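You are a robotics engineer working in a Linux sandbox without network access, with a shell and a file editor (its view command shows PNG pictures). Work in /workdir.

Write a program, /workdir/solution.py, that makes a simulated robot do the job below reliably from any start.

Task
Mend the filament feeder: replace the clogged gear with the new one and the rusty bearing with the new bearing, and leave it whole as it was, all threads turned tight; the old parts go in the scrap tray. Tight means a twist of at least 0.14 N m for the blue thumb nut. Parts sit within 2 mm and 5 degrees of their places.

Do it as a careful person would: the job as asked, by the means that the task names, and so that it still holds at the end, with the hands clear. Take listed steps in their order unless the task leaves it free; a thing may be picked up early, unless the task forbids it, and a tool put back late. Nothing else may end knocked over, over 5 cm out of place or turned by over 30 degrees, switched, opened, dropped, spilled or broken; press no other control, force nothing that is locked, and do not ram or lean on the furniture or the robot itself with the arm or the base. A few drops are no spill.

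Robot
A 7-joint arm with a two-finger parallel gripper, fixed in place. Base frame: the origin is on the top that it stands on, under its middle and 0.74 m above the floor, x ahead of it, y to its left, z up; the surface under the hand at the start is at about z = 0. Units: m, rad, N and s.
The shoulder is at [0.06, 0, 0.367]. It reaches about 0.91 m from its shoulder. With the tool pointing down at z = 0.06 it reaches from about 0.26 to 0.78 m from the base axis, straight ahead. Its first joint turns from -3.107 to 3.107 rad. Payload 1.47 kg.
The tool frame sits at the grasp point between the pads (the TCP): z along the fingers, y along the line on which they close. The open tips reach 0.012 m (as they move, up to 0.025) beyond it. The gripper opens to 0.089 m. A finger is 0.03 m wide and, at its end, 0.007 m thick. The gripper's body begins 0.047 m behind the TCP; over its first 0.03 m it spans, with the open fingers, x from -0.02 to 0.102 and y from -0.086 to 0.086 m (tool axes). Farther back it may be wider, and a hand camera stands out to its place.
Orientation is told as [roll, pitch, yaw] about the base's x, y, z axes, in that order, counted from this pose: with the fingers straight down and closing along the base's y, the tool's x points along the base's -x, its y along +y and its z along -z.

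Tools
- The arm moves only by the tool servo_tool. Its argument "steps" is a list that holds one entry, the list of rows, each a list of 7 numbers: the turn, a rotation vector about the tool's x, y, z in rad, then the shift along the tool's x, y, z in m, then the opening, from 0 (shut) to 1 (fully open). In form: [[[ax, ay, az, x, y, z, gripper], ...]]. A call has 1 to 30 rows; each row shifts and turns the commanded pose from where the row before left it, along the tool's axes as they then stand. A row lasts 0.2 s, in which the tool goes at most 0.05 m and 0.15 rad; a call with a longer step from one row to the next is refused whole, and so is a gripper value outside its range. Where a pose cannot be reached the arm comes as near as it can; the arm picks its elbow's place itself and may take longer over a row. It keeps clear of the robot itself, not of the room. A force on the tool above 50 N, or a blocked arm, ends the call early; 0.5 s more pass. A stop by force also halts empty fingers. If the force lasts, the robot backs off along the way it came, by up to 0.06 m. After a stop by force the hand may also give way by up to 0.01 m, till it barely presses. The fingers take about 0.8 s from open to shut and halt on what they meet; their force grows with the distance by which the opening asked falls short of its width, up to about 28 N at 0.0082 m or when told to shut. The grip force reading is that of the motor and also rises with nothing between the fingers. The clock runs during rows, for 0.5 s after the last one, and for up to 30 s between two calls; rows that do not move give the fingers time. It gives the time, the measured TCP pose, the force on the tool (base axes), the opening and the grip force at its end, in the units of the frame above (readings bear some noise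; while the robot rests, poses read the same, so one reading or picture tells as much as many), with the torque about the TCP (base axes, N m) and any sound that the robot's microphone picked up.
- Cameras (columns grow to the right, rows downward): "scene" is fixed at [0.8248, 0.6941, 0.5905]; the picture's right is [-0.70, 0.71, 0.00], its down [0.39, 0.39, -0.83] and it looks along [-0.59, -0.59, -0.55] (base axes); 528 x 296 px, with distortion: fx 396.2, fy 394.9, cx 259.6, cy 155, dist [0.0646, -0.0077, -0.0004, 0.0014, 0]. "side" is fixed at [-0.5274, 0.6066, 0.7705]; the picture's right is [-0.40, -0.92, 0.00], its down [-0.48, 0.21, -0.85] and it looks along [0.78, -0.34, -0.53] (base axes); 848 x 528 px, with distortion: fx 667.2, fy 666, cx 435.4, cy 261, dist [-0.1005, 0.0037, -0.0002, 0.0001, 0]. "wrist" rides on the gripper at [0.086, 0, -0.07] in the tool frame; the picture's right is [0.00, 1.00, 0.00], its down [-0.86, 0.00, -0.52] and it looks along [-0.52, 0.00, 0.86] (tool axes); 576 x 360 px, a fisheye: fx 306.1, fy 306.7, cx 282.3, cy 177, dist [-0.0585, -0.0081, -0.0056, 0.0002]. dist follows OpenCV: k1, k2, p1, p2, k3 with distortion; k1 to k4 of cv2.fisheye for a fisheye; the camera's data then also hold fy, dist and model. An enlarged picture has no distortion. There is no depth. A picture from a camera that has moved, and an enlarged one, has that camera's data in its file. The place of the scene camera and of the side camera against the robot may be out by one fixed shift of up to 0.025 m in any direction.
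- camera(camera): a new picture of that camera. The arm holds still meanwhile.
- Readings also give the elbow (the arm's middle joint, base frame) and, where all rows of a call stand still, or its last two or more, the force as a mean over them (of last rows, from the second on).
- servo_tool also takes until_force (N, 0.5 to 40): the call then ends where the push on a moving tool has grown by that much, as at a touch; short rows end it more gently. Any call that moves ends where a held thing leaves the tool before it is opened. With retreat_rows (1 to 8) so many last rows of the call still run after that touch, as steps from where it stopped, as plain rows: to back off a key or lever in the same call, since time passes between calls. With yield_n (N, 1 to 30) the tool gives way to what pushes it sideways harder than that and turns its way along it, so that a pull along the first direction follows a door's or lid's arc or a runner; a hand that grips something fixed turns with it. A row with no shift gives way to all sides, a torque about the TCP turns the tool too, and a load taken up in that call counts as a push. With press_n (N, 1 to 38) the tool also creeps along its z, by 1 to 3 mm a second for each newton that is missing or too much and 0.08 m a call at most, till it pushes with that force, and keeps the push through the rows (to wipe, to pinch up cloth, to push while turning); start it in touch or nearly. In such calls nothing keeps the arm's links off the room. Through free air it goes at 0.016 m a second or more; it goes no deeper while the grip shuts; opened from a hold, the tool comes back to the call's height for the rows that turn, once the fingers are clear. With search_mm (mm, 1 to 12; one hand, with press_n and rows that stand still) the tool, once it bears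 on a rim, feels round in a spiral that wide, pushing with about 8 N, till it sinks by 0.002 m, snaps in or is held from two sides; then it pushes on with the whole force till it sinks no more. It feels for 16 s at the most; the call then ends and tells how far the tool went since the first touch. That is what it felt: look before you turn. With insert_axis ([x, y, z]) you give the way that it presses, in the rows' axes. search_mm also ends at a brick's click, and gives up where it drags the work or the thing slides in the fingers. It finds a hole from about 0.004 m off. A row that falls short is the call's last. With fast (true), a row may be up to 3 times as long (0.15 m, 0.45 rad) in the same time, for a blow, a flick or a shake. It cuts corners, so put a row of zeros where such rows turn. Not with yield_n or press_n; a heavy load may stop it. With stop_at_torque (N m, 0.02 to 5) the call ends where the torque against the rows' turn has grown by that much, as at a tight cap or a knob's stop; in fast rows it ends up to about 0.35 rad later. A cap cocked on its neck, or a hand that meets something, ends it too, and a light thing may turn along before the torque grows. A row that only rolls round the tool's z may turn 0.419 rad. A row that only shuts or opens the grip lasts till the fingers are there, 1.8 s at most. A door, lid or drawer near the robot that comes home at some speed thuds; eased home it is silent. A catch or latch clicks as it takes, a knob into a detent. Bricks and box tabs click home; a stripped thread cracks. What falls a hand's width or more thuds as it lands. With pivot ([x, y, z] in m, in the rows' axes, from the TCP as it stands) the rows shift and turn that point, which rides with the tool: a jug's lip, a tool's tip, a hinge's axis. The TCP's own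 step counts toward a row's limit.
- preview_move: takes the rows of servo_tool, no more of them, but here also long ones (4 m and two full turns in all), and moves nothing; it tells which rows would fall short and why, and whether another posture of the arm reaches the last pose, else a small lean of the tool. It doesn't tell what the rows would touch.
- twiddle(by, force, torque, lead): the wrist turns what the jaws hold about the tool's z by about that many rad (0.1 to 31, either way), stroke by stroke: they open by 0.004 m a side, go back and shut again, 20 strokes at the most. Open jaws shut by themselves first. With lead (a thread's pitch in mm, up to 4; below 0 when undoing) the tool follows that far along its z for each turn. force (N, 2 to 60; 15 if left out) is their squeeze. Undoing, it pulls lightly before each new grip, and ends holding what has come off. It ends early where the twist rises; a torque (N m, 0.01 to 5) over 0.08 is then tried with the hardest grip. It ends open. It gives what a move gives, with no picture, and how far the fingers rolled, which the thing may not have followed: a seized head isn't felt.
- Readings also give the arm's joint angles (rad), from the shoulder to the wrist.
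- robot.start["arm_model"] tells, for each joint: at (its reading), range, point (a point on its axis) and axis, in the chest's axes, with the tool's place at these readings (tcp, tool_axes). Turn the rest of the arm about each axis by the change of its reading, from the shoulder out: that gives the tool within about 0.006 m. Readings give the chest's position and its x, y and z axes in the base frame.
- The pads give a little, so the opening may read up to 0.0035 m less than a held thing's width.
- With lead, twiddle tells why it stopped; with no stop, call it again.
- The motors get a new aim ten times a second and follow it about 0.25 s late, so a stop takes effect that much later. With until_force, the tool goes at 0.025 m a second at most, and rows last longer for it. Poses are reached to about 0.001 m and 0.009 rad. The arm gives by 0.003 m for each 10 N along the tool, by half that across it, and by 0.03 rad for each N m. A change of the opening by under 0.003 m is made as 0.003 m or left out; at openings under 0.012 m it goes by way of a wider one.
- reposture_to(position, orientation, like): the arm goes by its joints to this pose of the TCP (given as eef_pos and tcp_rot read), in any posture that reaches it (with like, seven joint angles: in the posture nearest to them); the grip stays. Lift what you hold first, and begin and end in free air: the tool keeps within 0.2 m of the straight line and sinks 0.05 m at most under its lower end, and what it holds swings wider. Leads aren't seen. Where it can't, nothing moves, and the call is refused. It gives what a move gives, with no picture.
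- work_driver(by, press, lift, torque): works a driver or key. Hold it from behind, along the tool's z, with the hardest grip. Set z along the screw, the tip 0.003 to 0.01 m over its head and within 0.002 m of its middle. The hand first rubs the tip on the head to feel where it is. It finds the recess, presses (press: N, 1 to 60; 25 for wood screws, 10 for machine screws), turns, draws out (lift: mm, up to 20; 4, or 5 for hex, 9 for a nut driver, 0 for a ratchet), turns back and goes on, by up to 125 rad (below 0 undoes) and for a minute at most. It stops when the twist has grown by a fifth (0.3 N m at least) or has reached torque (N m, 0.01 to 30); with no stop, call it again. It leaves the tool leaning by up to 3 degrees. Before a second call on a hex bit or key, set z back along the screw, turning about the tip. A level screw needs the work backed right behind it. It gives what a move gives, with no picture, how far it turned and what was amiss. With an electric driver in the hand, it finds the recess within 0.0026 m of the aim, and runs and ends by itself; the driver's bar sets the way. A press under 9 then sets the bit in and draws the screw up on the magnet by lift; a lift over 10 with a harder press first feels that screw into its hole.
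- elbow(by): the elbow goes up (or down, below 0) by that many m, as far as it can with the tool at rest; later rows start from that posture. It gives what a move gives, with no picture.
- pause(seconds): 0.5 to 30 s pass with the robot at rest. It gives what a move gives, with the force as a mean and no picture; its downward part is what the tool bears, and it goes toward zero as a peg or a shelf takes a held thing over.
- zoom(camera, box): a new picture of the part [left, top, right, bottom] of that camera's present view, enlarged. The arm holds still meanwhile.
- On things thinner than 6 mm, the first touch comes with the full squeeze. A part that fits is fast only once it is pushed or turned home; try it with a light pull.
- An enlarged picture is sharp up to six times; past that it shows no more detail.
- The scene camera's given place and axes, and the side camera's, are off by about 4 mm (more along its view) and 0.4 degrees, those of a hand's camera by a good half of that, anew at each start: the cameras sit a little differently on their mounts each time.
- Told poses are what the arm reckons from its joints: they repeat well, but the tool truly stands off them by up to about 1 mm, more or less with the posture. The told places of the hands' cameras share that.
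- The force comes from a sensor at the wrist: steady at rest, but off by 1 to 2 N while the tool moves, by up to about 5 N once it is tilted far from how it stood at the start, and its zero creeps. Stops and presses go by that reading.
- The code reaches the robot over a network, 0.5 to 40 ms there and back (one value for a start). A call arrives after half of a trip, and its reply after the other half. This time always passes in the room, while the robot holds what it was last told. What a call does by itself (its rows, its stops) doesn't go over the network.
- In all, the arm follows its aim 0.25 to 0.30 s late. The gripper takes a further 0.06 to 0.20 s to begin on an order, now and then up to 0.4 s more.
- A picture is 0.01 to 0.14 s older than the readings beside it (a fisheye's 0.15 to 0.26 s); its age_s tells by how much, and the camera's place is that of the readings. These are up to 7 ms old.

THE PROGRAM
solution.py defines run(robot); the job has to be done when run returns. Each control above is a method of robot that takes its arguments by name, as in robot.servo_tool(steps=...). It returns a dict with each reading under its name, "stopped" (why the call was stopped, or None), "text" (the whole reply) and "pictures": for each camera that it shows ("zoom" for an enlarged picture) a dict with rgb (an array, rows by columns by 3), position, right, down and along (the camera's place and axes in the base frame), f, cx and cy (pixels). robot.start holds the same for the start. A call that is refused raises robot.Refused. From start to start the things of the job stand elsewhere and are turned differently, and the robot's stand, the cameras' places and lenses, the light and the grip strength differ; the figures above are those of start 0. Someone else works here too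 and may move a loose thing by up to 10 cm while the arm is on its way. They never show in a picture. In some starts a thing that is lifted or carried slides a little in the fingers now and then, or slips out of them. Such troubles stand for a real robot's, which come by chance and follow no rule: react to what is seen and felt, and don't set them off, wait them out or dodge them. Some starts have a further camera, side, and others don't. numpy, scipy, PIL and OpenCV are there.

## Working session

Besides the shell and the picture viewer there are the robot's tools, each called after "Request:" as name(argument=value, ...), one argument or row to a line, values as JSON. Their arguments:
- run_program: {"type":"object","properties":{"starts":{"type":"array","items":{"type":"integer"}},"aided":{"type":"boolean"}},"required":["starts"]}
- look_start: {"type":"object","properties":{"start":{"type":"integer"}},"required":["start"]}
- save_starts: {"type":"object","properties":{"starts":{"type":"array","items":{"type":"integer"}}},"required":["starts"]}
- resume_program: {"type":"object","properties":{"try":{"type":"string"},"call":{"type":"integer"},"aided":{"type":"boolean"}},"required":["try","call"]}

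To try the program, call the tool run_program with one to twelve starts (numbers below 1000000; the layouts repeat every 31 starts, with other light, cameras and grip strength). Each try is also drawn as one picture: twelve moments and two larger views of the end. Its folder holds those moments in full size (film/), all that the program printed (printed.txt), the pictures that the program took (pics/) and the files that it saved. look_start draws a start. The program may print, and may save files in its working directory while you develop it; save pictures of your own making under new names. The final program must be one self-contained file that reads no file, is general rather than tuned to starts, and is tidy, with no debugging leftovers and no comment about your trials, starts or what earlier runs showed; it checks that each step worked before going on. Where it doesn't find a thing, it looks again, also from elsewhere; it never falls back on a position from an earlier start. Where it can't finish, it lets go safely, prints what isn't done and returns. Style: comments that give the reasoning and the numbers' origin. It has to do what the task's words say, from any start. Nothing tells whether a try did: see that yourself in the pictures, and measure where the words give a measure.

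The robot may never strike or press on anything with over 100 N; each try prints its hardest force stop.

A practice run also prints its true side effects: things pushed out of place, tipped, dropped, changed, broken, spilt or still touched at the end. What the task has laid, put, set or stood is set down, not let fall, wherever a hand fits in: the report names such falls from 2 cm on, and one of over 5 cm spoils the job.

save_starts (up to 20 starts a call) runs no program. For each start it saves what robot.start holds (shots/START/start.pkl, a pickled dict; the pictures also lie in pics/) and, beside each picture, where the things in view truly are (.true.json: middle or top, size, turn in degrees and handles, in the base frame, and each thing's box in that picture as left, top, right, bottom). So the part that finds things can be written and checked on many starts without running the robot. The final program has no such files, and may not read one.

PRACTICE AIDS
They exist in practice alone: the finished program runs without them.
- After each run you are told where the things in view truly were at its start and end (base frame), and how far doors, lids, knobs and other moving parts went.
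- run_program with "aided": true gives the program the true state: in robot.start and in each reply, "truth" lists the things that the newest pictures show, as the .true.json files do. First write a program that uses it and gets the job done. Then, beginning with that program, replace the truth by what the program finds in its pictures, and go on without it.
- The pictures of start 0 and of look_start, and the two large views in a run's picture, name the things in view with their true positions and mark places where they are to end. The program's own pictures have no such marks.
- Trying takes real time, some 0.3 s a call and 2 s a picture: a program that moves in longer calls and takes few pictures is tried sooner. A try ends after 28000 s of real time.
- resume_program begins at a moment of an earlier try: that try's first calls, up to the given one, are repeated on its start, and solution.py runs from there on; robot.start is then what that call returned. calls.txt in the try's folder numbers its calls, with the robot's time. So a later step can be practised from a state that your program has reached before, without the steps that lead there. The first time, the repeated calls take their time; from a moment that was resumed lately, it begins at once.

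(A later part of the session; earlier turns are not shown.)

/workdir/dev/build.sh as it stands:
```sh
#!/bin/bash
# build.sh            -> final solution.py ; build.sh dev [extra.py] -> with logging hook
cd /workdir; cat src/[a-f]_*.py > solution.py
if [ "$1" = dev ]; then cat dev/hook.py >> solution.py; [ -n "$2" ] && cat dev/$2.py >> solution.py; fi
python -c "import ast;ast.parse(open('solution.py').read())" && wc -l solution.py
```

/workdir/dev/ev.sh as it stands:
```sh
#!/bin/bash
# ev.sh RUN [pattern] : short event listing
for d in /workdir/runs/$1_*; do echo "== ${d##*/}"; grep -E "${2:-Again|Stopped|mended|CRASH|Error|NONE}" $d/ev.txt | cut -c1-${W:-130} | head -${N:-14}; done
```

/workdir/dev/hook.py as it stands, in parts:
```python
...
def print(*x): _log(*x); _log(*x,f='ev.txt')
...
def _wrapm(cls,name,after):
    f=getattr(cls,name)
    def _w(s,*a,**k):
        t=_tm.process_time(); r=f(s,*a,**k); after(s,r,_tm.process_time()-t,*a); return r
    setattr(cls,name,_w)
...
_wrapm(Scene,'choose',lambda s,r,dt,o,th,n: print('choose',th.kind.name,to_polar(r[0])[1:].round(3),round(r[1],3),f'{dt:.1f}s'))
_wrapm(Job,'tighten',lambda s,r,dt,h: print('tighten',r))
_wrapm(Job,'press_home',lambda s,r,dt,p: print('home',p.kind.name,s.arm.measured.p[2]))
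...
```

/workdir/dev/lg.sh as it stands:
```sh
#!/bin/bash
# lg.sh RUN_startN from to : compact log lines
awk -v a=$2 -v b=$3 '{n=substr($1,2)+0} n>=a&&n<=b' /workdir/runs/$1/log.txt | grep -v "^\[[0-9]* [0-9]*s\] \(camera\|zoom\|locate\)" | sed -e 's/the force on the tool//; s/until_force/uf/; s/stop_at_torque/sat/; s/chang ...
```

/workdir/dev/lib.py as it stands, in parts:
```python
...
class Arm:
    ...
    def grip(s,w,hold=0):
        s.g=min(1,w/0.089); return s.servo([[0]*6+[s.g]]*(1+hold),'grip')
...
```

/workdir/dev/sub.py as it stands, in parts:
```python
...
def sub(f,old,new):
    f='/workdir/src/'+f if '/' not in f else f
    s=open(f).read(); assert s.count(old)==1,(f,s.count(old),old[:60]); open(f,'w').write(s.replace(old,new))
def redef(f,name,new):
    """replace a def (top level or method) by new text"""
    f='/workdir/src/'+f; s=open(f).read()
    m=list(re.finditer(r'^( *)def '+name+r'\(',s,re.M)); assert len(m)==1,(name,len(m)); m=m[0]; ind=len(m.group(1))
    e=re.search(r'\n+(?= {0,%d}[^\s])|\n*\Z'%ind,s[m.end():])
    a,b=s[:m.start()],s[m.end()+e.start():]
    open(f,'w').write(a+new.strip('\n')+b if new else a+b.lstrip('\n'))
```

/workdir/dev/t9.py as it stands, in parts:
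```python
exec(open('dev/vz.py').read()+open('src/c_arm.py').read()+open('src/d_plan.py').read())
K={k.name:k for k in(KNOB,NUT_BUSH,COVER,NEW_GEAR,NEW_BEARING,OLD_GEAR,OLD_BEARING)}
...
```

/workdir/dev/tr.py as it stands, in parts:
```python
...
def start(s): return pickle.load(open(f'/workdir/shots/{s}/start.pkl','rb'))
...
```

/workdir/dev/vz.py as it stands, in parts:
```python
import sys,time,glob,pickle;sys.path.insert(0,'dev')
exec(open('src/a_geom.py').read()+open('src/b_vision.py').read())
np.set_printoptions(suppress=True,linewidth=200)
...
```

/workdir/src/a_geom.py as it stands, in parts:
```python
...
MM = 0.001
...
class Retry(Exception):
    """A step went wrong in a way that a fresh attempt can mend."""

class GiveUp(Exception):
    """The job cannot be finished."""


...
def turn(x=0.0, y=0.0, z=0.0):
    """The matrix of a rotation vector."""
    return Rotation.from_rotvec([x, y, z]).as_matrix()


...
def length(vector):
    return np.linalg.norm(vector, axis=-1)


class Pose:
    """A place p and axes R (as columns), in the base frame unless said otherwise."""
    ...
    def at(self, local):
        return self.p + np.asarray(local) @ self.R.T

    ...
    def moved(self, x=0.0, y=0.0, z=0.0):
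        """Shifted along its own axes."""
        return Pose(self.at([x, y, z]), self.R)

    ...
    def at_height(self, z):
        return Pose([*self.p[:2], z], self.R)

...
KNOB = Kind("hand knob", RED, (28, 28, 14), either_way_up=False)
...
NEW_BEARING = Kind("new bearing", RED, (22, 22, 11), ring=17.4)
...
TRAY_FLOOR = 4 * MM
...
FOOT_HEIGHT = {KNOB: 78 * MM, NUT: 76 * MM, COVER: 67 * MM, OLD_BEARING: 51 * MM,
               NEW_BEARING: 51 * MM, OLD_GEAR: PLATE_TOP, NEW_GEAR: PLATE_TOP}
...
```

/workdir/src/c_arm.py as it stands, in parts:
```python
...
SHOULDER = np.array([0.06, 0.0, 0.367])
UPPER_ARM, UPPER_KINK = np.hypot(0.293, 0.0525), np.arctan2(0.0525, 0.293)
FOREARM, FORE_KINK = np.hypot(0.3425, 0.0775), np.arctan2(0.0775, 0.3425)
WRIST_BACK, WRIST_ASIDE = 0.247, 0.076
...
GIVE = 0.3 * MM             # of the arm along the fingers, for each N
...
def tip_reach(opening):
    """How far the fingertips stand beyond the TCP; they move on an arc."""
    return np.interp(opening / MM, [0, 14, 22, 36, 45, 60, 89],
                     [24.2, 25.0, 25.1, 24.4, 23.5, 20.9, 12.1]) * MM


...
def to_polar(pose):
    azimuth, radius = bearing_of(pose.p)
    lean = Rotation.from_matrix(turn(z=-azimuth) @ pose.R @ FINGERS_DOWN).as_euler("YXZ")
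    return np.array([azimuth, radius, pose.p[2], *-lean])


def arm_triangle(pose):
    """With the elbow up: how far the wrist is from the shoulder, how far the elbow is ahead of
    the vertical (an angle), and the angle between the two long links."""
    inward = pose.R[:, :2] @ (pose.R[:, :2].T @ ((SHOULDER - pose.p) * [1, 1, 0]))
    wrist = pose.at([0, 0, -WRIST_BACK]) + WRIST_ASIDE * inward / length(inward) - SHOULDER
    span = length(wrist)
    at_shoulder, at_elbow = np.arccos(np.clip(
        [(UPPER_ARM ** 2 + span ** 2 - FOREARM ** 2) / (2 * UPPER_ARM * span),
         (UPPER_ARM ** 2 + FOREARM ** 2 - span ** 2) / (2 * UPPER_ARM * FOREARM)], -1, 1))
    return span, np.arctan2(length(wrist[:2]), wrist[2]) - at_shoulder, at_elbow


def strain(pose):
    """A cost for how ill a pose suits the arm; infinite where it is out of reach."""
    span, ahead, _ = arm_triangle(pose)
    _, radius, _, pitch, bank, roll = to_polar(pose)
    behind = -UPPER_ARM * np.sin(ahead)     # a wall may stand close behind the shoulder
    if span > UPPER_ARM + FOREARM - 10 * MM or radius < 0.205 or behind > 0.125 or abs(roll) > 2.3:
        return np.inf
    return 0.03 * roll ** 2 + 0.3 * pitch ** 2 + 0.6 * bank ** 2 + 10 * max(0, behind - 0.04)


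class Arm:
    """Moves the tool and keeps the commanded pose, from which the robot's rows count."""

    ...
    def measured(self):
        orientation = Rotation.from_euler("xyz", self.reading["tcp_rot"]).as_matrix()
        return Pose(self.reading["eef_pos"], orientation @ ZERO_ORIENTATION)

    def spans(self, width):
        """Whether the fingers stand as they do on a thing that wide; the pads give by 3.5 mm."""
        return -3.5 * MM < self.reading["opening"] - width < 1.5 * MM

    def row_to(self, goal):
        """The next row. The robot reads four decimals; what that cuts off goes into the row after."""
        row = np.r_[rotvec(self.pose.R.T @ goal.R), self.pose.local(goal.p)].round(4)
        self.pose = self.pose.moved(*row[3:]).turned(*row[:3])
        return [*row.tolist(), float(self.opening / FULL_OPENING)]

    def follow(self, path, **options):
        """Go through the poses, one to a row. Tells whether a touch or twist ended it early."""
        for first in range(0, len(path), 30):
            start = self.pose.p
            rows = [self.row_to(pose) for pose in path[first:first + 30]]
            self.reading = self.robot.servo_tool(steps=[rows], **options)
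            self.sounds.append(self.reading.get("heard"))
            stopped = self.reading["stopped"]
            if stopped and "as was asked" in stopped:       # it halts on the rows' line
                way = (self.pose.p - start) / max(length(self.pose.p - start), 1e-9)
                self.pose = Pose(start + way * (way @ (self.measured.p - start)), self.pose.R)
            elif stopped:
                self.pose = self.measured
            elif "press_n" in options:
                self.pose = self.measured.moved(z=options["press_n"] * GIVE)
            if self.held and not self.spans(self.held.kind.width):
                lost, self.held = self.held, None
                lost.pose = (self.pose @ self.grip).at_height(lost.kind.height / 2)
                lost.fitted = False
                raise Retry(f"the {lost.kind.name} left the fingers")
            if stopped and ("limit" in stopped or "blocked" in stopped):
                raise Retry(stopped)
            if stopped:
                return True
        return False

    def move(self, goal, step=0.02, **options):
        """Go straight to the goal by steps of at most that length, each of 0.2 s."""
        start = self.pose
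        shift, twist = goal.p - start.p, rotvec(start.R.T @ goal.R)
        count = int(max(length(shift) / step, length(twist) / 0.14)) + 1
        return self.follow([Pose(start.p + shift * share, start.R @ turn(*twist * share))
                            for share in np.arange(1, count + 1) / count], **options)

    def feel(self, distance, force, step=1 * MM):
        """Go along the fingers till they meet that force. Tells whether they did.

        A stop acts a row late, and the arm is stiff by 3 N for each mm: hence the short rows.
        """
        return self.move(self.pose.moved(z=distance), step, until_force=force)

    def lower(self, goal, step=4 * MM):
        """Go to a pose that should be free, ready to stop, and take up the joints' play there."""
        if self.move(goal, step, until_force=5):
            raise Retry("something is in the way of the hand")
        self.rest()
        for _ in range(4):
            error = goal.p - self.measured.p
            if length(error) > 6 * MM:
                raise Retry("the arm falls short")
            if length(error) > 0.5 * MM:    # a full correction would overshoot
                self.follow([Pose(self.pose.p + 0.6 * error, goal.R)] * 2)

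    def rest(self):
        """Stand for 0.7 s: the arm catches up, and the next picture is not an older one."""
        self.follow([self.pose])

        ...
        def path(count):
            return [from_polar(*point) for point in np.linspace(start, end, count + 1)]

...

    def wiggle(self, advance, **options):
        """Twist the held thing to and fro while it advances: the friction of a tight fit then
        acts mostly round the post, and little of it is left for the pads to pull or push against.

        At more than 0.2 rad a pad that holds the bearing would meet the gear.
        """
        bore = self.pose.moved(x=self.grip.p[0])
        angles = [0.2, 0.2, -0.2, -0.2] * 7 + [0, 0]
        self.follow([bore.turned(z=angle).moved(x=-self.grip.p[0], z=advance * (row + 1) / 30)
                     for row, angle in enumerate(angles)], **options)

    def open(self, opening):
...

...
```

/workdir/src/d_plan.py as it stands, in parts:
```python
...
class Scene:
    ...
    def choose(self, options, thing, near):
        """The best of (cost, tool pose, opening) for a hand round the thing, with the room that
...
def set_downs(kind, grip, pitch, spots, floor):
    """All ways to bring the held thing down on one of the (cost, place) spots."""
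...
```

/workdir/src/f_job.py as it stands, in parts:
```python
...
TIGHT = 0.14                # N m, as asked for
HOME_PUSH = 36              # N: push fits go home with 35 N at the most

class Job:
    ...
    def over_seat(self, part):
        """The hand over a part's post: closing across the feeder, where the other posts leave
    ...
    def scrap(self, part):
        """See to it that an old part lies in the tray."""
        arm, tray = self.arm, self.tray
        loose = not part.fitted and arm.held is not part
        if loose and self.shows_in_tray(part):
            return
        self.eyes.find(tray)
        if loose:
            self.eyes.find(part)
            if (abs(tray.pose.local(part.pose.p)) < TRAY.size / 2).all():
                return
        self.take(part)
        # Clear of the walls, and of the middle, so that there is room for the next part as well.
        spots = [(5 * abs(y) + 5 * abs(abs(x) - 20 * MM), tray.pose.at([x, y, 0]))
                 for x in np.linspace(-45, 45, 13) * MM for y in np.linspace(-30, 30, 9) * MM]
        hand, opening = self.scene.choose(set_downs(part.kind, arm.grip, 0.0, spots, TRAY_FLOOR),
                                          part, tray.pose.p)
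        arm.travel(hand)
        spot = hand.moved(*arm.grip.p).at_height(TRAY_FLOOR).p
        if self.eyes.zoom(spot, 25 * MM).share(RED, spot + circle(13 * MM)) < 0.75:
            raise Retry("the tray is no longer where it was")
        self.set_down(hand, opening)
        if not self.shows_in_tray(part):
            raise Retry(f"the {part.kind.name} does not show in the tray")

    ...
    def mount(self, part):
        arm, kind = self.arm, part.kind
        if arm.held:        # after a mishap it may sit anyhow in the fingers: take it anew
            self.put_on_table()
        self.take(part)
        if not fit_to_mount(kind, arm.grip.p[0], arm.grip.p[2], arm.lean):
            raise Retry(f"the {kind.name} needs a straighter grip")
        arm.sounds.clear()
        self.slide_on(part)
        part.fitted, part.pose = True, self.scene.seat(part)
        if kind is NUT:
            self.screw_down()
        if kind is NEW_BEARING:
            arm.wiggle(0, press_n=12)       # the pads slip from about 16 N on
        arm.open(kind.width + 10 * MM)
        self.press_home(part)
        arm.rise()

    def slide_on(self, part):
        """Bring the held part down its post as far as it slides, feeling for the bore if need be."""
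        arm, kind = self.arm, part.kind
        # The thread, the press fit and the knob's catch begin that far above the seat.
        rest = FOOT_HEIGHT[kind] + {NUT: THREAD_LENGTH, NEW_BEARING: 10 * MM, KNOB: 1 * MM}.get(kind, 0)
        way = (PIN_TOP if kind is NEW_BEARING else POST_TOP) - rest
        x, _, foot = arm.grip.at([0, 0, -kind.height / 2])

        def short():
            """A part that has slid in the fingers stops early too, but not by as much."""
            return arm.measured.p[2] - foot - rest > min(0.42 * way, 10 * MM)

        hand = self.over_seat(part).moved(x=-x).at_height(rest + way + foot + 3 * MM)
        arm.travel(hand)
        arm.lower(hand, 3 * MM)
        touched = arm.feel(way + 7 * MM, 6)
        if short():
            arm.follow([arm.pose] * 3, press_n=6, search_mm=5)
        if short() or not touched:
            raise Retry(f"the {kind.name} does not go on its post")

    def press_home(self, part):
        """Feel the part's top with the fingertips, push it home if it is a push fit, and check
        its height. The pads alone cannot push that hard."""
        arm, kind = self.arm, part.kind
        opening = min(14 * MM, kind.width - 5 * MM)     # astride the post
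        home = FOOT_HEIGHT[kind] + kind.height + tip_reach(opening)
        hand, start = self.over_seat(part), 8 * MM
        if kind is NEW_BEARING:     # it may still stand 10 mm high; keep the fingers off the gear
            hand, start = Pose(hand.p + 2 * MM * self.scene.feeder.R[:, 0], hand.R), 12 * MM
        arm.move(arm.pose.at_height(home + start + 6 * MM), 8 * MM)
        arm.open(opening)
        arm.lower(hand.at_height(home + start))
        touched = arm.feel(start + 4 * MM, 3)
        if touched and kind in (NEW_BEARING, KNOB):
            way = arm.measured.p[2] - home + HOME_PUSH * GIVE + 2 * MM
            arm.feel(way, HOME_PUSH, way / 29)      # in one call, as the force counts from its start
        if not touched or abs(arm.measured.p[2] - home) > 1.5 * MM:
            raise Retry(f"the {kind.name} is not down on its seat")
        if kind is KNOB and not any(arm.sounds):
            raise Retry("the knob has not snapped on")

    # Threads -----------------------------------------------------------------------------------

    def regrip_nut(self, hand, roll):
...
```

```bash
cd /workdir && dev/lg.sh 030_start12 276 283; grep -n "choose" runs/030_start12/ev.txt | head -12; dev/lg.sh 030_start6 546 555; grep -n "arm_model" -r dev/*.py | head -3; python - <<'EOF'
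import pickle
s=pickle.load(open('shots/12/start.pkl','rb'))
m=s['arm_model']
print(str(m)[:1500])
EOF
```

```text
[276] move<take_off 8  p=[.3785,-.2008,.1147] r=[.002,-.003,2.349] F=[-1.3,.1,-.5] o=.0221 Mz=.0 e=98,-27  
[277] move<rise 4  p=[.3788,-.2011,.1453] r=[.002,-.002,2.349] F=[-.6,.4,-.1] o=.0221 Mz=.0 e=69,-11  
[277] choose rusty bearing [ .206  .029 -0.    -0.     .258] .032 .9s
[278] travel<scrap 8  p=[.2379,-.1028,.1447] r=[.002,-.003,2.349] F=[-1.0,.6,-.7] o=.0221 Mz=.0 e=-118,54  
[280] move<lower<set_down 26 {'uf': 5} p=[.2379,-.103,.1288] r=[.002,-.003,2.349] F=[-.6,.2,-.4] o=.0221 Mz=.0 e=-87,42  
[281] rest<lower<set_down 1  p=[.2381,-.1031,.129] r=[.002,-.002,2.349] F=[-.4,-.1,-.7] o=.0221 Mz=.0 e=-87,42  
[281] Again: the arm falls short.
[282] move<rise<withdraw 11  p=[.2374,-.1028,.1623] r=[.002,-.002,2.349] F=[-1.0,.3,-.5] o=.0221 Mz=.0 e=-146,56  
[283] rest<rise<withdraw 1  p=[.2374,-.1027,.1621] r=[.002,-.003,2.349] F=[-.9,.4,-.5] o=.0221 Mz=.0 e=-146,54  
5:[86 85s] choose hand knob [ 0.413  0.026 -0.    -0.    -0.086] 0.038 0.0s
6:[158 197s] choose thumb nut [ 0.388  0.029 -0.    -0.    -0.023] 0.032 0.1s
7:[234 319s] choose thumb nut [ 0.475  0.028 -0.    -0.     0.099] 0.032 0.0s
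8:[251 350s] choose cover [ 0.355  0.026 -0.    -0.    -0.1  ] 0.046 0.0s
10:[277 402s] choose rusty bearing [ 0.206  0.029 -0.    -0.     0.258] 0.032 0.9s
13:[289 415s] choose rusty bearing [ 0.205  0.029 -0.    -0.     0.257] 0.032 0.8s
15:[324 472s] choose clogged gear [ 0.208  0.031 -0.    -0.    -1.164] 0.024 0.7s
17:[345 504s] choose new gear [ 0.257  0.027 -0.    -0.    -0.049] 0.028 0.0s
22:[406 602s] choose new bearing [0.315 0.034 0.351 0.142 0.021] 0.036 0.0s
26:[469 736s] choose cover [ 0.356  0.026 -0.    -0.    -0.094] 0.05 0.0s
29:[507 793s] choose thumb nut [ 0.388  0.027 -0.    -0.     0.416] 0.036 0.1s
33:[607 945s] choose thumb nut [ 0.476  0.027 -0.    -0.    -0.074] 0.036 0.0s
[546] lower<slide_on 2  p=[.3484,.1021,.1165] r=[.0,.0,-2.358] F=[.1,-1.6,-1.7] o=.036 Mz=.0 e=44,2  
[547] lower<slide_on 2  p=[.3501,.1025,.1166] r=[.0,.002,-2.358] F=[.3,-1.4,-1.6] o=.036 Mz=-.01 e=45,1  
[548] lower<slide_on 2  p=[.3489,.1031,.1164] r=[.0,.0,-2.358] F=[.2,-1.7,-2.2] o=.036 Mz=.0 e=45,1  
[549] move<feel<slide_on 28 {'uf': 6} p=[.3491,.1025,.1129] r=[.0,.0,-2.358] F=[.3,-2.1,-2.2] o=.036 Mz=.02 e=49,0   row 6:  touch
[550] slide_on 3 {'press_n': 6, 'search_mm': 5} p=[.3481,.1017,.0925] r=[.007,.005,-2.358] F=[9.5,-5.9,.0] o=.036 Mz=-.35 e=74,-6  
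[551] rest<open 1  p=[.3481,.1017,.0924] r=[.007,.007,-2.358] F=[-.2,-1.5,-1.8] o=.0465 Mz=-.01 e=74,-6  
[552] move<press_home 4  p=[.3408,.103,.1138] r=[.0,.004,-2.339] F=[-.2,-1.6,-1.8] o=.0465 Mz=.0 e=41,2  
[553] rest<open<press_home 1  p=[.3414,.1025,.1136] r=[.0,.002,-2.339] F=[-.5,-1.7,-1.8] o=.0135 Mz=.0 e=42,2  
[554] move<lower<press_home 2 {'uf': 5} p=[.342,.1027,.1131] r=[-.002,.0,-2.34] F=[-.2,-2.0,-1.9] o=.0135 Mz=-.01 e=44,1   row 2:  touch
[554] Again: something is in the way of the hand.
[555] move<rise<withdraw 2  p=[.3414,.103,.1431] r=[-.003,.0,-2.334] F=[-.5,-1.7,-1.6] o=.0135 Mz=-.01 e=5,11  
{'at': [-0.9451, -0.2625, 0.47298, 2.16752, 0.12689, 1.21056, 2.61066], 'range': [[-3.05433, 3.05433], [-2.02458, 2.05949], [-3.05433, 3.05433], [-0.05236, 3.15905], [-3.05433, 3.05433], [-1.65806, 3.10669], [-3.05433, 3.05433]], 'point': [[0.06, 0.0, 0.0], [0.06, 0.0, 0.0], [0.0155, 0.0616, 0.283], [0.0613, 0.039, 0.2951], [0.3661, -0.1286, 0.2466], [0.3661, -0.1286, 0.2466], [0.4317, -0.1671, 0.1497]], 'axis': [[0.0, 0.0, 1.0], [0.8106, 0.5856, 0.0], [-0.1519, 0.2103, 0.9658], [0.464, 0.8779, -0.1182], [0.8072, -0.474, -0.3517], [0.5065, 0.8623, 0.0004], [0.001, -0.0001, -1.0]], 'slides': [False, False, False, False, False, False, False], 'tcp': [0.4318, -0.1671, -0.0001], 'tool_axes': [[-1.0, 0.0001, -0.001], [0.0001, 1.0, -0.0001], [0.001, -0.0001, -1.0]]}
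```

```bash
cd /workdir && cat > dev/x1.py <<'EOF'
def _main(robot):
    arm=Arm(robot); arm.opening=0
    def rep(t): r=arm.reading; print(t,r['eef_pos'],r['tcp_rot'],r['wrist_force'],r['joint angles'],'|',' / '.join(l for l in r['text'].split('\n') if l.split(':')[0] not in robot.start)[:600])
    if arm.pose.p[2]>.14:
        arm.move(arm.pose.at_height(.041),.004,until_force=5); rep('lower')
        arm.rest(); rep('rest')
        arm.move(arm.pose.moved(z=.001)); rep('1mm')
        return
    arm.follow([arm.pose]*3,press_n=6,search_mm=5); rep('search')
    arm.rest(); rep('rest')
    arm.open(.046); rep('open')
    arm.rest(); rep('rest')
    arm.move(arm.pose.moved(z=-.002)); rep('up2')
    arm.move(arm.pose.moved(z=-.010)); rep('up10')
    arm.move(arm.pose.moved(z=-.010)); rep('up10')
EOF
dev/build.sh dev x1
```

```text
1533 solution.py
```

Request:
resume_program(
  try="030_start6",
  call=549,
)

```text
start 6: the program ran to its end; ended at 933 s after 7 calls; force stops 4, the hardest at 58 N; side effects: none; picture: runs/032_start6/film.png
truly, at the start (base frame, m): new gear middle [0.232, -0.183, 0.008], turned 66.0 degrees; new bearing middle [0.423, 0.033, 0.006], turned 150.0 degrees; feeder cover middle [0.35, 0.103, 0.072], turned 45.0 degrees; blue thumb nut middle [0.318, 0.071, 0.082], turned 45.0 degrees; blue thumb nut middle [0.382, 0.134, 0.082], turned 45.0 degrees; red hand knob middle [0.35, 0.103, 0.085], turned 45.0 degrees; feeder scrap top [0.464, 0.188, 0.004], turned 128.0 degrees; scrap tray middle [0.464, 0.188, 0.014], turned 128.0 degrees; leaflet middle [0.255, 0.362, 0.133], turned 64.0 degrees; spares block middle [0.237, -0.067, 0.006], turned 45.0 degrees
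truly, at the end (base frame, m): new gear middle [0.35, 0.102, 0.057], turned 160.0 degrees; new bearing middle [0.364, 0.116, 0.057], turned -160.0 degrees; feeder cover middle [0.35, 0.102, 0.072], turned 45.0 degrees; blue thumb nut middle [0.464, 0.068, 0.007], turned 62.0 degrees; blue thumb nut middle [0.425, -0.027, 0.007], turned 42.0 degrees; red hand knob middle [0.367, -0.006, 0.007], turned -7.0 degrees; clogged gear middle [0.477, 0.17, 0.012], turned 16.0 degrees; rusty bearing middle [0.448, 0.206, 0.01], turned 30.0 degrees; feeder scrap top [0.464, 0.188, 0.004], turned 129.0 degrees; scrap tray middle [0.464, 0.188, 0.014], turned 129.0 degrees; spares block middle [0.237, -0.067, 0.006], turned 45.0 degrees; leaflet middle [0.255, 0.362, 0.133], turned 64.0 degrees
```

Request:
resume_program(
  try="030_start12",
  call=279,
)

```text
start 12: the program ran to its end; ended at 408 s after 3 calls; force stops 0; side effects: feeder idler old is still touched; picture: runs/033_start12/film.png
truly, at the start (base frame, m): new gear middle [0.31, -0.057, 0.008], turned 124.0 degrees; new bearing middle [0.341, -0.16, 0.01], turned -92.0 degrees; feeder cover middle [0.392, -0.216, 0.072], turned 135.0 degrees; blue thumb nut middle [0.424, -0.247, 0.082], turned 135.0 degrees; blue thumb nut middle [0.361, -0.184, 0.082], turned 135.0 degrees; red hand knob middle [0.392, -0.216, 0.085], turned 135.0 degrees; feeder scrap top [0.209, -0.074, 0.004], turned 135.0 degrees; leaflet middle [0.227, -0.401, 0.133], turned 128.0 degrees; spares block middle [0.562, -0.329, 0.006], turned 135.0 degrees; scrap tray middle [0.209, -0.074, 0.014], turned 135.0 degrees
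truly, at the end (base frame, m): new gear middle [0.31, -0.057, 0.008], turned 124.0 degrees; new bearing middle [0.341, -0.16, 0.01], turned -92.0 degrees; feeder cover middle [0.414, -0.035, 0.005], turned 180.0 degrees; blue thumb nut middle [0.328, -0.28, 0.007], turned 143.0 degrees; blue thumb nut middle [0.494, -0.196, 0.007], turned 156.0 degrees; red hand knob middle [0.448, -0.141, 0.007], turned 155.0 degrees; clogged gear middle [0.392, -0.216, 0.057], turned 135.0 degrees; rusty bearing middle [0.238, -0.103, 0.107], turned 135.0 degrees; feeder scrap top [0.209, -0.074, 0.004], turned 135.0 degrees; scrap tray middle [0.209, -0.074, 0.014], turned 135.0 degrees; leaflet middle [0.227, -0.401, 0.133], turned 128.0 degrees; pleated filter middle [0.078, 0.134, 0.025], turned 137.0 degrees; filter grille middle [0.124, 0.209, 0.025], turned 138.0 degrees; carbon cartridge middle [0.081, 0.258, 0.025], turned 140.0 degrees; spares block middle [0.562, -0.329, 0.006], turned 135.0 degrees
```

```bash
cd /workdir && cat runs/032*/ev.txt runs/033*/ev.txt
```

```text
[1 928s] search [0.3481, 0.1016, 0.0925] [0.007, 0.005, -2.358] [9.5, -5.9, 0.0] [0.094, 0.08, 0.223, 2.836, -0.101, 0.218, -0.368] | mean force: [-0.02, -1.89, 2.98] / the tool went since the first touch: [-0.0015, -0.0008, -0.0002]
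[2 929s] rest [0.3481, 0.1016, 0.0925] [0.007, 0.007, -2.358] [9.1, -5.8, 0.7] [0.094, 0.08, 0.223, 2.838, -0.099, 0.216, -0.37] | mean force: [8.99, -5.95, 0.15]
[3 930s] open [0.3481, 0.1016, 0.0924] [0.009, 0.007, -2.358] [-0.2, -1.5, -1.8] [0.093, 0.08, 0.223, 2.838, -0.101, 0.216, -0.37] | mean force: [-0.05, -1.75, -1.63]
[4 931s] rest [0.3482, 0.1016, 0.0925] [0.009, 0.007, -2.358] [-0.1, -1.7, -1.8] [0.093, 0.08, 0.223, 2.838, -0.101, 0.216, -0.37] | mean force: [-0.09, -1.65, -1.74]
[5 932s] up2 [0.3416, 0.1022, 0.0913] [0.0, 0.003, -2.337] [0.7, -1.4, -1.5] [0.089, 0.073, 0.237, 2.852, -0.075, 0.216, -0.405] | 
[6 933s] up10 [0.3405, 0.1031, 0.1012] [-0.002, 0.002, -2.335] [-0.4, -1.6, -1.7] [0.087, 0.023, 0.26, 2.857, -0.017, 0.26, -0.443] | 
[7 933s] up10 [0.3408, 0.1029, 0.1114] [0.0, 0.003, -2.335] [0.1, -1.6, -1.7] [0.091, -0.024, 0.265, 2.861, 0.026, 0.304, -0.476] | 
[1 407s] lower [0.2379, -0.1027, 0.1271] [0.002, -0.004, 2.349] [-0.5, 0.2, -0.7] [-0.761, -0.476, 0.41, 3.159, 0.421, 0.464, 0.019] | out of reach, approached as far as the arm can: row 6 (row 6: the arm would meet the robot's body; short by 0.004 m and 0.0 rad) / joints allow a turn about the tool's z of: [0.0, -3.142]
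[2 408s] rest [0.2381, -0.1029, 0.1272] [0.002, -0.002, 2.349] [-0.9, 0.1, 0.0] [-0.761, -0.476, 0.41, 3.157, 0.421, 0.464, 0.019] | mean force: [-0.73, 0.15, -0.32] / joints allow a turn about the tool's z of: [0.0, -3.142]
[3 408s] 1mm [0.2381, -0.1029, 0.1263] [0.002, -0.004, 2.349] [-0.3, 0.4, 0.1] [-0.761, -0.468, 0.412, 3.157, 0.421, 0.456, 0.019] | joints allow a turn about the tool's z of: [0.0, -3.142]
```

```bash
cd /workdir
cat > dev/x1.py <<'EOF'
def _main(robot):
    arm=Arm(robot); arm.opening=0
    def rep(t): r=arm.reading; print(t,r['time_s'],r['eef_pos'],r['tcp_rot'],r['wrist_force'],r['opening'],'|',' / '.join(l for l in r['text'].split('\n') if l.split(':')[0] not in robot.start)[:200])
    arm.follow([arm.pose]*3,press_n=6,search_mm=5); rep('search')
    try: arm.reading=robot.elbow(by=0); rep('elbow')
    except robot.Refused as e:
        print(e); arm.reading=robot.elbow(by=0.01); rep('elbow')
    arm.open(.046); rep('open')
    arm.move(arm.pose.moved(z=-.002)); rep('up2')
EOF
dev/build.sh dev x1
```

```text
1527 solution.py
```

Request:
resume_program(
  try="030_start6",
  call=549,
)

```text
start 6: the program ran to its end; ended at 931 s after 4 calls; force stops 0; side effects: feeder cover is still touched; picture: runs/034_start6/film.png
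truly, at the start (base frame, m): new gear middle [0.232, -0.183, 0.008], turned 66.0 degrees; new bearing middle [0.423, 0.033, 0.006], turned 150.0 degrees; feeder cover middle [0.35, 0.103, 0.072], turned 45.0 degrees; blue thumb nut middle [0.318, 0.071, 0.082], turned 45.0 degrees; blue thumb nut middle [0.382, 0.134, 0.082], turned 45.0 degrees; red hand knob middle [0.35, 0.103, 0.085], turned 45.0 degrees; feeder scrap top [0.464, 0.188, 0.004], turned 128.0 degrees; scrap tray middle [0.464, 0.188, 0.014], turned 128.0 degrees; leaflet middle [0.255, 0.362, 0.133], turned 64.0 degrees; spares block middle [0.237, -0.067, 0.006], turned 45.0 degrees
truly, at the end (base frame, m): feeder cover middle [0.349, 0.103, 0.072], turned 45.0 degrees; blue thumb nut middle [0.464, 0.068, 0.007], turned 62.0 degrees; blue thumb nut middle [0.425, -0.027, 0.007], turned 42.0 degrees; red hand knob middle [0.367, -0.006, 0.007], turned -7.0 degrees; clogged gear middle [0.477, 0.17, 0.012], turned 16.0 degrees; rusty bearing middle [0.448, 0.206, 0.01], turned 30.0 degrees; feeder scrap top [0.464, 0.188, 0.004], turned 129.0 degrees; scrap tray middle [0.464, 0.188, 0.014], turned 129.0 degrees; spares block middle [0.237, -0.067, 0.006], turned 45.0 degrees; leaflet middle [0.255, 0.362, 0.133], turned 64.0 degrees
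```

```bash
cd /workdir && cat runs/034*/ev.txt
```

```text
[1 928s] search 928.4 [0.3481, 0.1016, 0.0925] [0.007, 0.005, -2.358] [9.5, -5.9, 0.0] 0.036 | mean force: [-0.02, -1.89, 2.98] / the tool went since the first touch: [-0.0015, -0.0008, -0.0002]
[2 929s] elbow 929.2 [0.3481, 0.1016, 0.0925] [0.007, 0.007, -2.358] [9.0, -6.3, -0.8] 0.036 | 
[3 930s] open 930.5 [0.3481, 0.1016, 0.0924] [0.009, 0.007, -2.356] [-0.2, -1.8, -1.8] 0.0465 | mean force: [-0.04, -1.74, -1.64]
[4 931s] up2 931.2 [0.3417, 0.1023, 0.0911] [0.0, 0.003, -2.337] [0.4, -2.0, -1.5] 0.0465 | 
```

```bash
cd /workdir && cat > /tmp/e.py <<'EOF'
exec(open('dev/sub.py').read())
sub('a_geom.py','''class GiveUp(Exception):''','''class OutOfReach(Retry):
    """The arm stopped short of a pose."""


class GiveUp(Exception):''')
redef('c_arm.py','follow','''
    def follow(self, path, **options):
        """Go through the poses, one to a row. Tells whether a touch or twist ended it early."""
        for first in range(0, len(path), 30):
            start = self.pose.p
            rows = [self.row_to(pose) for pose in path[first:first + 30]]
            self.reading = self.robot.servo_tool(steps=[rows], **options)
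            self.sounds.append(self.reading.get("heard"))
            stopped, short = self.reading["stopped"], "out of reach" in self.reading["text"]
            if stopped and "as was asked" in stopped:       # it halts on the rows' line
                way = (self.pose.p - start) / max(length(self.pose.p - start), 1e-9)
                self.pose = Pose(start + way * (way @ (self.measured.p - start)), self.pose.R)
            elif stopped or short:
                self.pose = self.measured
            if self.held and not self.spans(self.held.kind.width):
                lost, self.held = self.held, None
                lost.pose = (self.pose @ self.grip).at_height(lost.kind.height / 2)
                lost.fitted = False
                raise Retry(f"the {lost.kind.name} left the fingers")
            if short:
                raise OutOfReach("the arm falls short")
            if stopped and ("limit" in stopped or "blocked" in stopped):
                raise Retry("the hand has met something")
            if stopped:
                return True
        return False
''')
sub('c_arm.py','''    def lower(self, goal''','''    def push_until(self, done, force):
        """From a touch, push on by steps of 3 N till done() holds or that force is reached."""
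        idle = self.reading["wrist_force"][2]
        for _ in range(30):
            if done() or self.reading["wrist_force"][2] - idle > force:
                return
            self.follow([self.pose.moved(z=3 * GIVE)])

    def feel_round(self):
        """From a touch, rub round with 8 N in a spiral up to 4 mm wide, till the held thing sinks.

        The turns lie 1 mm apart, which the chamfers bridge, and the steps are about as long.
        """
        touch, middle = self.measured.p[2], self.pose.moved(z=8 * GIVE)
        for turns in np.sqrt(np.arange(64)) / 2:
            self.follow([middle.moved(*turn(z=2 * np.pi * turns)[:, 0] * turns * MM)])
            if self.measured.p[2] < touch - 1.3 * MM:
                break
        self.follow([Pose(self.measured.p, middle.R)])

    def lower(self, goal''')
sub('c_arm.py','''            if length(error) > 6 * MM:
                raise Retry("the arm falls short")
''','''            if length(error) > 6 * MM:
                raise Retry("the arm is off its course")
''')
sub('c_arm.py','def wiggle(self, advance, **options):','def wiggle(self, advance):')
sub('c_arm.py','for row, angle in enumerate(angles)], **options)','for row, angle in enumerate(angles)])')
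redef('c_arm.py','arm_triangle','''
def arm_triangle(pose):
    """With the elbow up: the wrist's place from the shoulder, how far the elbow is ahead of the
    vertical (an angle), and the angle between the two long links."""
    inward = pose.R[:, :2] @ (pose.R[:, :2].T @ ((SHOULDER - pose.p) * [1, 1, 0]))
    wrist = pose.at([0, 0, -WRIST_BACK]) + WRIST_ASIDE * inward / length(inward) - SHOULDER
    span = length(wrist)
    at_shoulder, at_elbow = np.arccos(np.clip(
        [(UPPER_ARM ** 2 + span ** 2 - FOREARM ** 2) / (2 * UPPER_ARM * span),
         (UPPER_ARM ** 2 + FOREARM ** 2 - span ** 2) / (2 * UPPER_ARM * FOREARM)], -1, 1))
    return wrist, np.arctan2(length(wrist[:2]), wrist[2]) - at_shoulder, at_elbow
''')
redef('c_arm.py','strain','''
def strain(pose):
    """A cost for how ill a pose suits the arm; infinite where it is out of reach."""
    wrist, ahead, _ = arm_triangle(pose)
    pitch, bank, roll = to_polar(pose)[3:]
    stretched = length(wrist) > UPPER_ARM + FOREARM - 10 * MM
    folded = length(wrist[:2]) < 0.14       # the elbow's range ends at 0.134
    behind = -UPPER_ARM * np.sin(ahead)     # a wall may stand close behind the shoulder
    if stretched or folded or behind > 0.125 or abs(roll) > 2.3:
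        return np.inf
    return 0.03 * roll ** 2 + 0.3 * pitch ** 2 + 0.6 * bank ** 2 + 10 * max(0, behind - 0.04)
''')
sub('f_job.py','''        hand, opening = self.scene.choose(set_downs(part.kind, arm.grip, 0.0, spots, TRAY_FLOOR),
                                          part, tray.pose.p)
''','''        # A tray close to the arm's foot is only reached with the hand leaning outward.
        options = [(cost - 2 * pitch, pose, opening) for pitch in (0.0, -0.35)
                   for cost, pose, opening in set_downs(part.kind, arm.grip, pitch, spots, TRAY_FLOOR)]
        hand, opening = self.scene.choose(options, part, tray.pose.p)
''')
sub('f_job.py','''            arm.wiggle(0, press_n=12)       # the pads slip from about 16 N on
''','''            arm.wiggle(arm.pose.at(arm.grip.p)[2] - part.pose.p[2] + 10 * GIVE)
''')
sub('f_job.py','''        touched = arm.feel(way + 7 * MM, 6)
        if short():
            arm.follow([arm.pose] * 3, press_n=6, search_mm=5)
        if short() or not touched:
            raise Retry(f"the {kind.name} does not go on its post")
''','''        for _ in range(3):
            if not arm.feel(arm.pose.p[2] - foot - rest + 4 * MM, 6):
                break
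            if not short():
                return
            arm.feel_round()
        raise Retry(f"the {kind.name} does not go on its post")
''')
redef('f_job.py','press_home','''
    def press_home(self, part):
        """Feel the part's top with the fingertips, push it home if it is a push fit, and check
        its height. The pads alone cannot push that hard: they slip at about 16 N."""
        arm, kind = self.arm, part.kind
        opening = 0.0 if kind is KNOB else min(14 * MM, kind.width - 5 * MM)    # astride the post
        home = FOOT_HEIGHT[kind] + kind.height + tip_reach(opening)
        hand, start = self.over_seat(part), 8 * MM
        if kind is NEW_BEARING:     # it may still stand 10 mm high; keep the fingers off the gear
            hand, start = Pose(hand.p + 2 * MM * self.scene.feeder.R[:, 0], hand.R), 12 * MM

        def is_home():
            return "snap" in str(arm.sounds) if kind is KNOB else arm.measured.p[2] < home + 1 * MM

        arm.move(arm.pose.at_height(home + start + 6 * MM), 8 * MM)
        arm.open(opening)
        arm.lower(hand.at_height(home + start))
        touched = arm.feel(start + 4 * MM, 3)
        if touched and kind in (NEW_BEARING, KNOB):
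            arm.push_until(is_home, HOME_PUSH)
        if not touched or abs(arm.measured.p[2] - home) > 1.5 * MM or (kind is KNOB and not is_home()):
            raise Retry(f"the {kind.name} is not down on its seat")
''')
sub('f_job.py','HOME_PUSH = 36  ','HOME_PUSH = 37  ')
sub('dev/hook.py',"""                o={k:v""","""                if 'out of reach' in r['text']: print('SHORT',who,r['eef_pos'],[l[45:150] for l in r['text'].split('\\n') if 'out of reach' in l])
                if r['stopped'] and ('limit' in r['stopped'] or 'blocked' in r['stopped']): print('FORCE',who,r['stopped'][:75])
                if r.get('heard') and 'thud' in str(r['heard']): print('THUD',who)
                o={k:v""")
sub('dev/hook.py',"_wrapm(Job,'tighten'","_wrapm(Arm,'feel_round',lambda s,r,dt: print('spiral',s.held.kind.name))\n_wrapm(Arm,'push_until',lambda s,r,dt,*a: print('pushed',s.reading['wrist_force'][2]))\n_wrapm(Job,'tighten'")
sub('dev/ev.sh','Again|','Again|SHORT|FORCE|THUD|')
EOF
python /tmp/e.py && dev/build.sh dev; nproc; free -g | head -2; df -h /workdir | tail -1
```

```text
1554 solution.py
2
               total        used        free      shared  buff/cache   available
Mem:               3           0           3           0           0           3
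/dev/vda        252G  4.6G   77G   6% /
```

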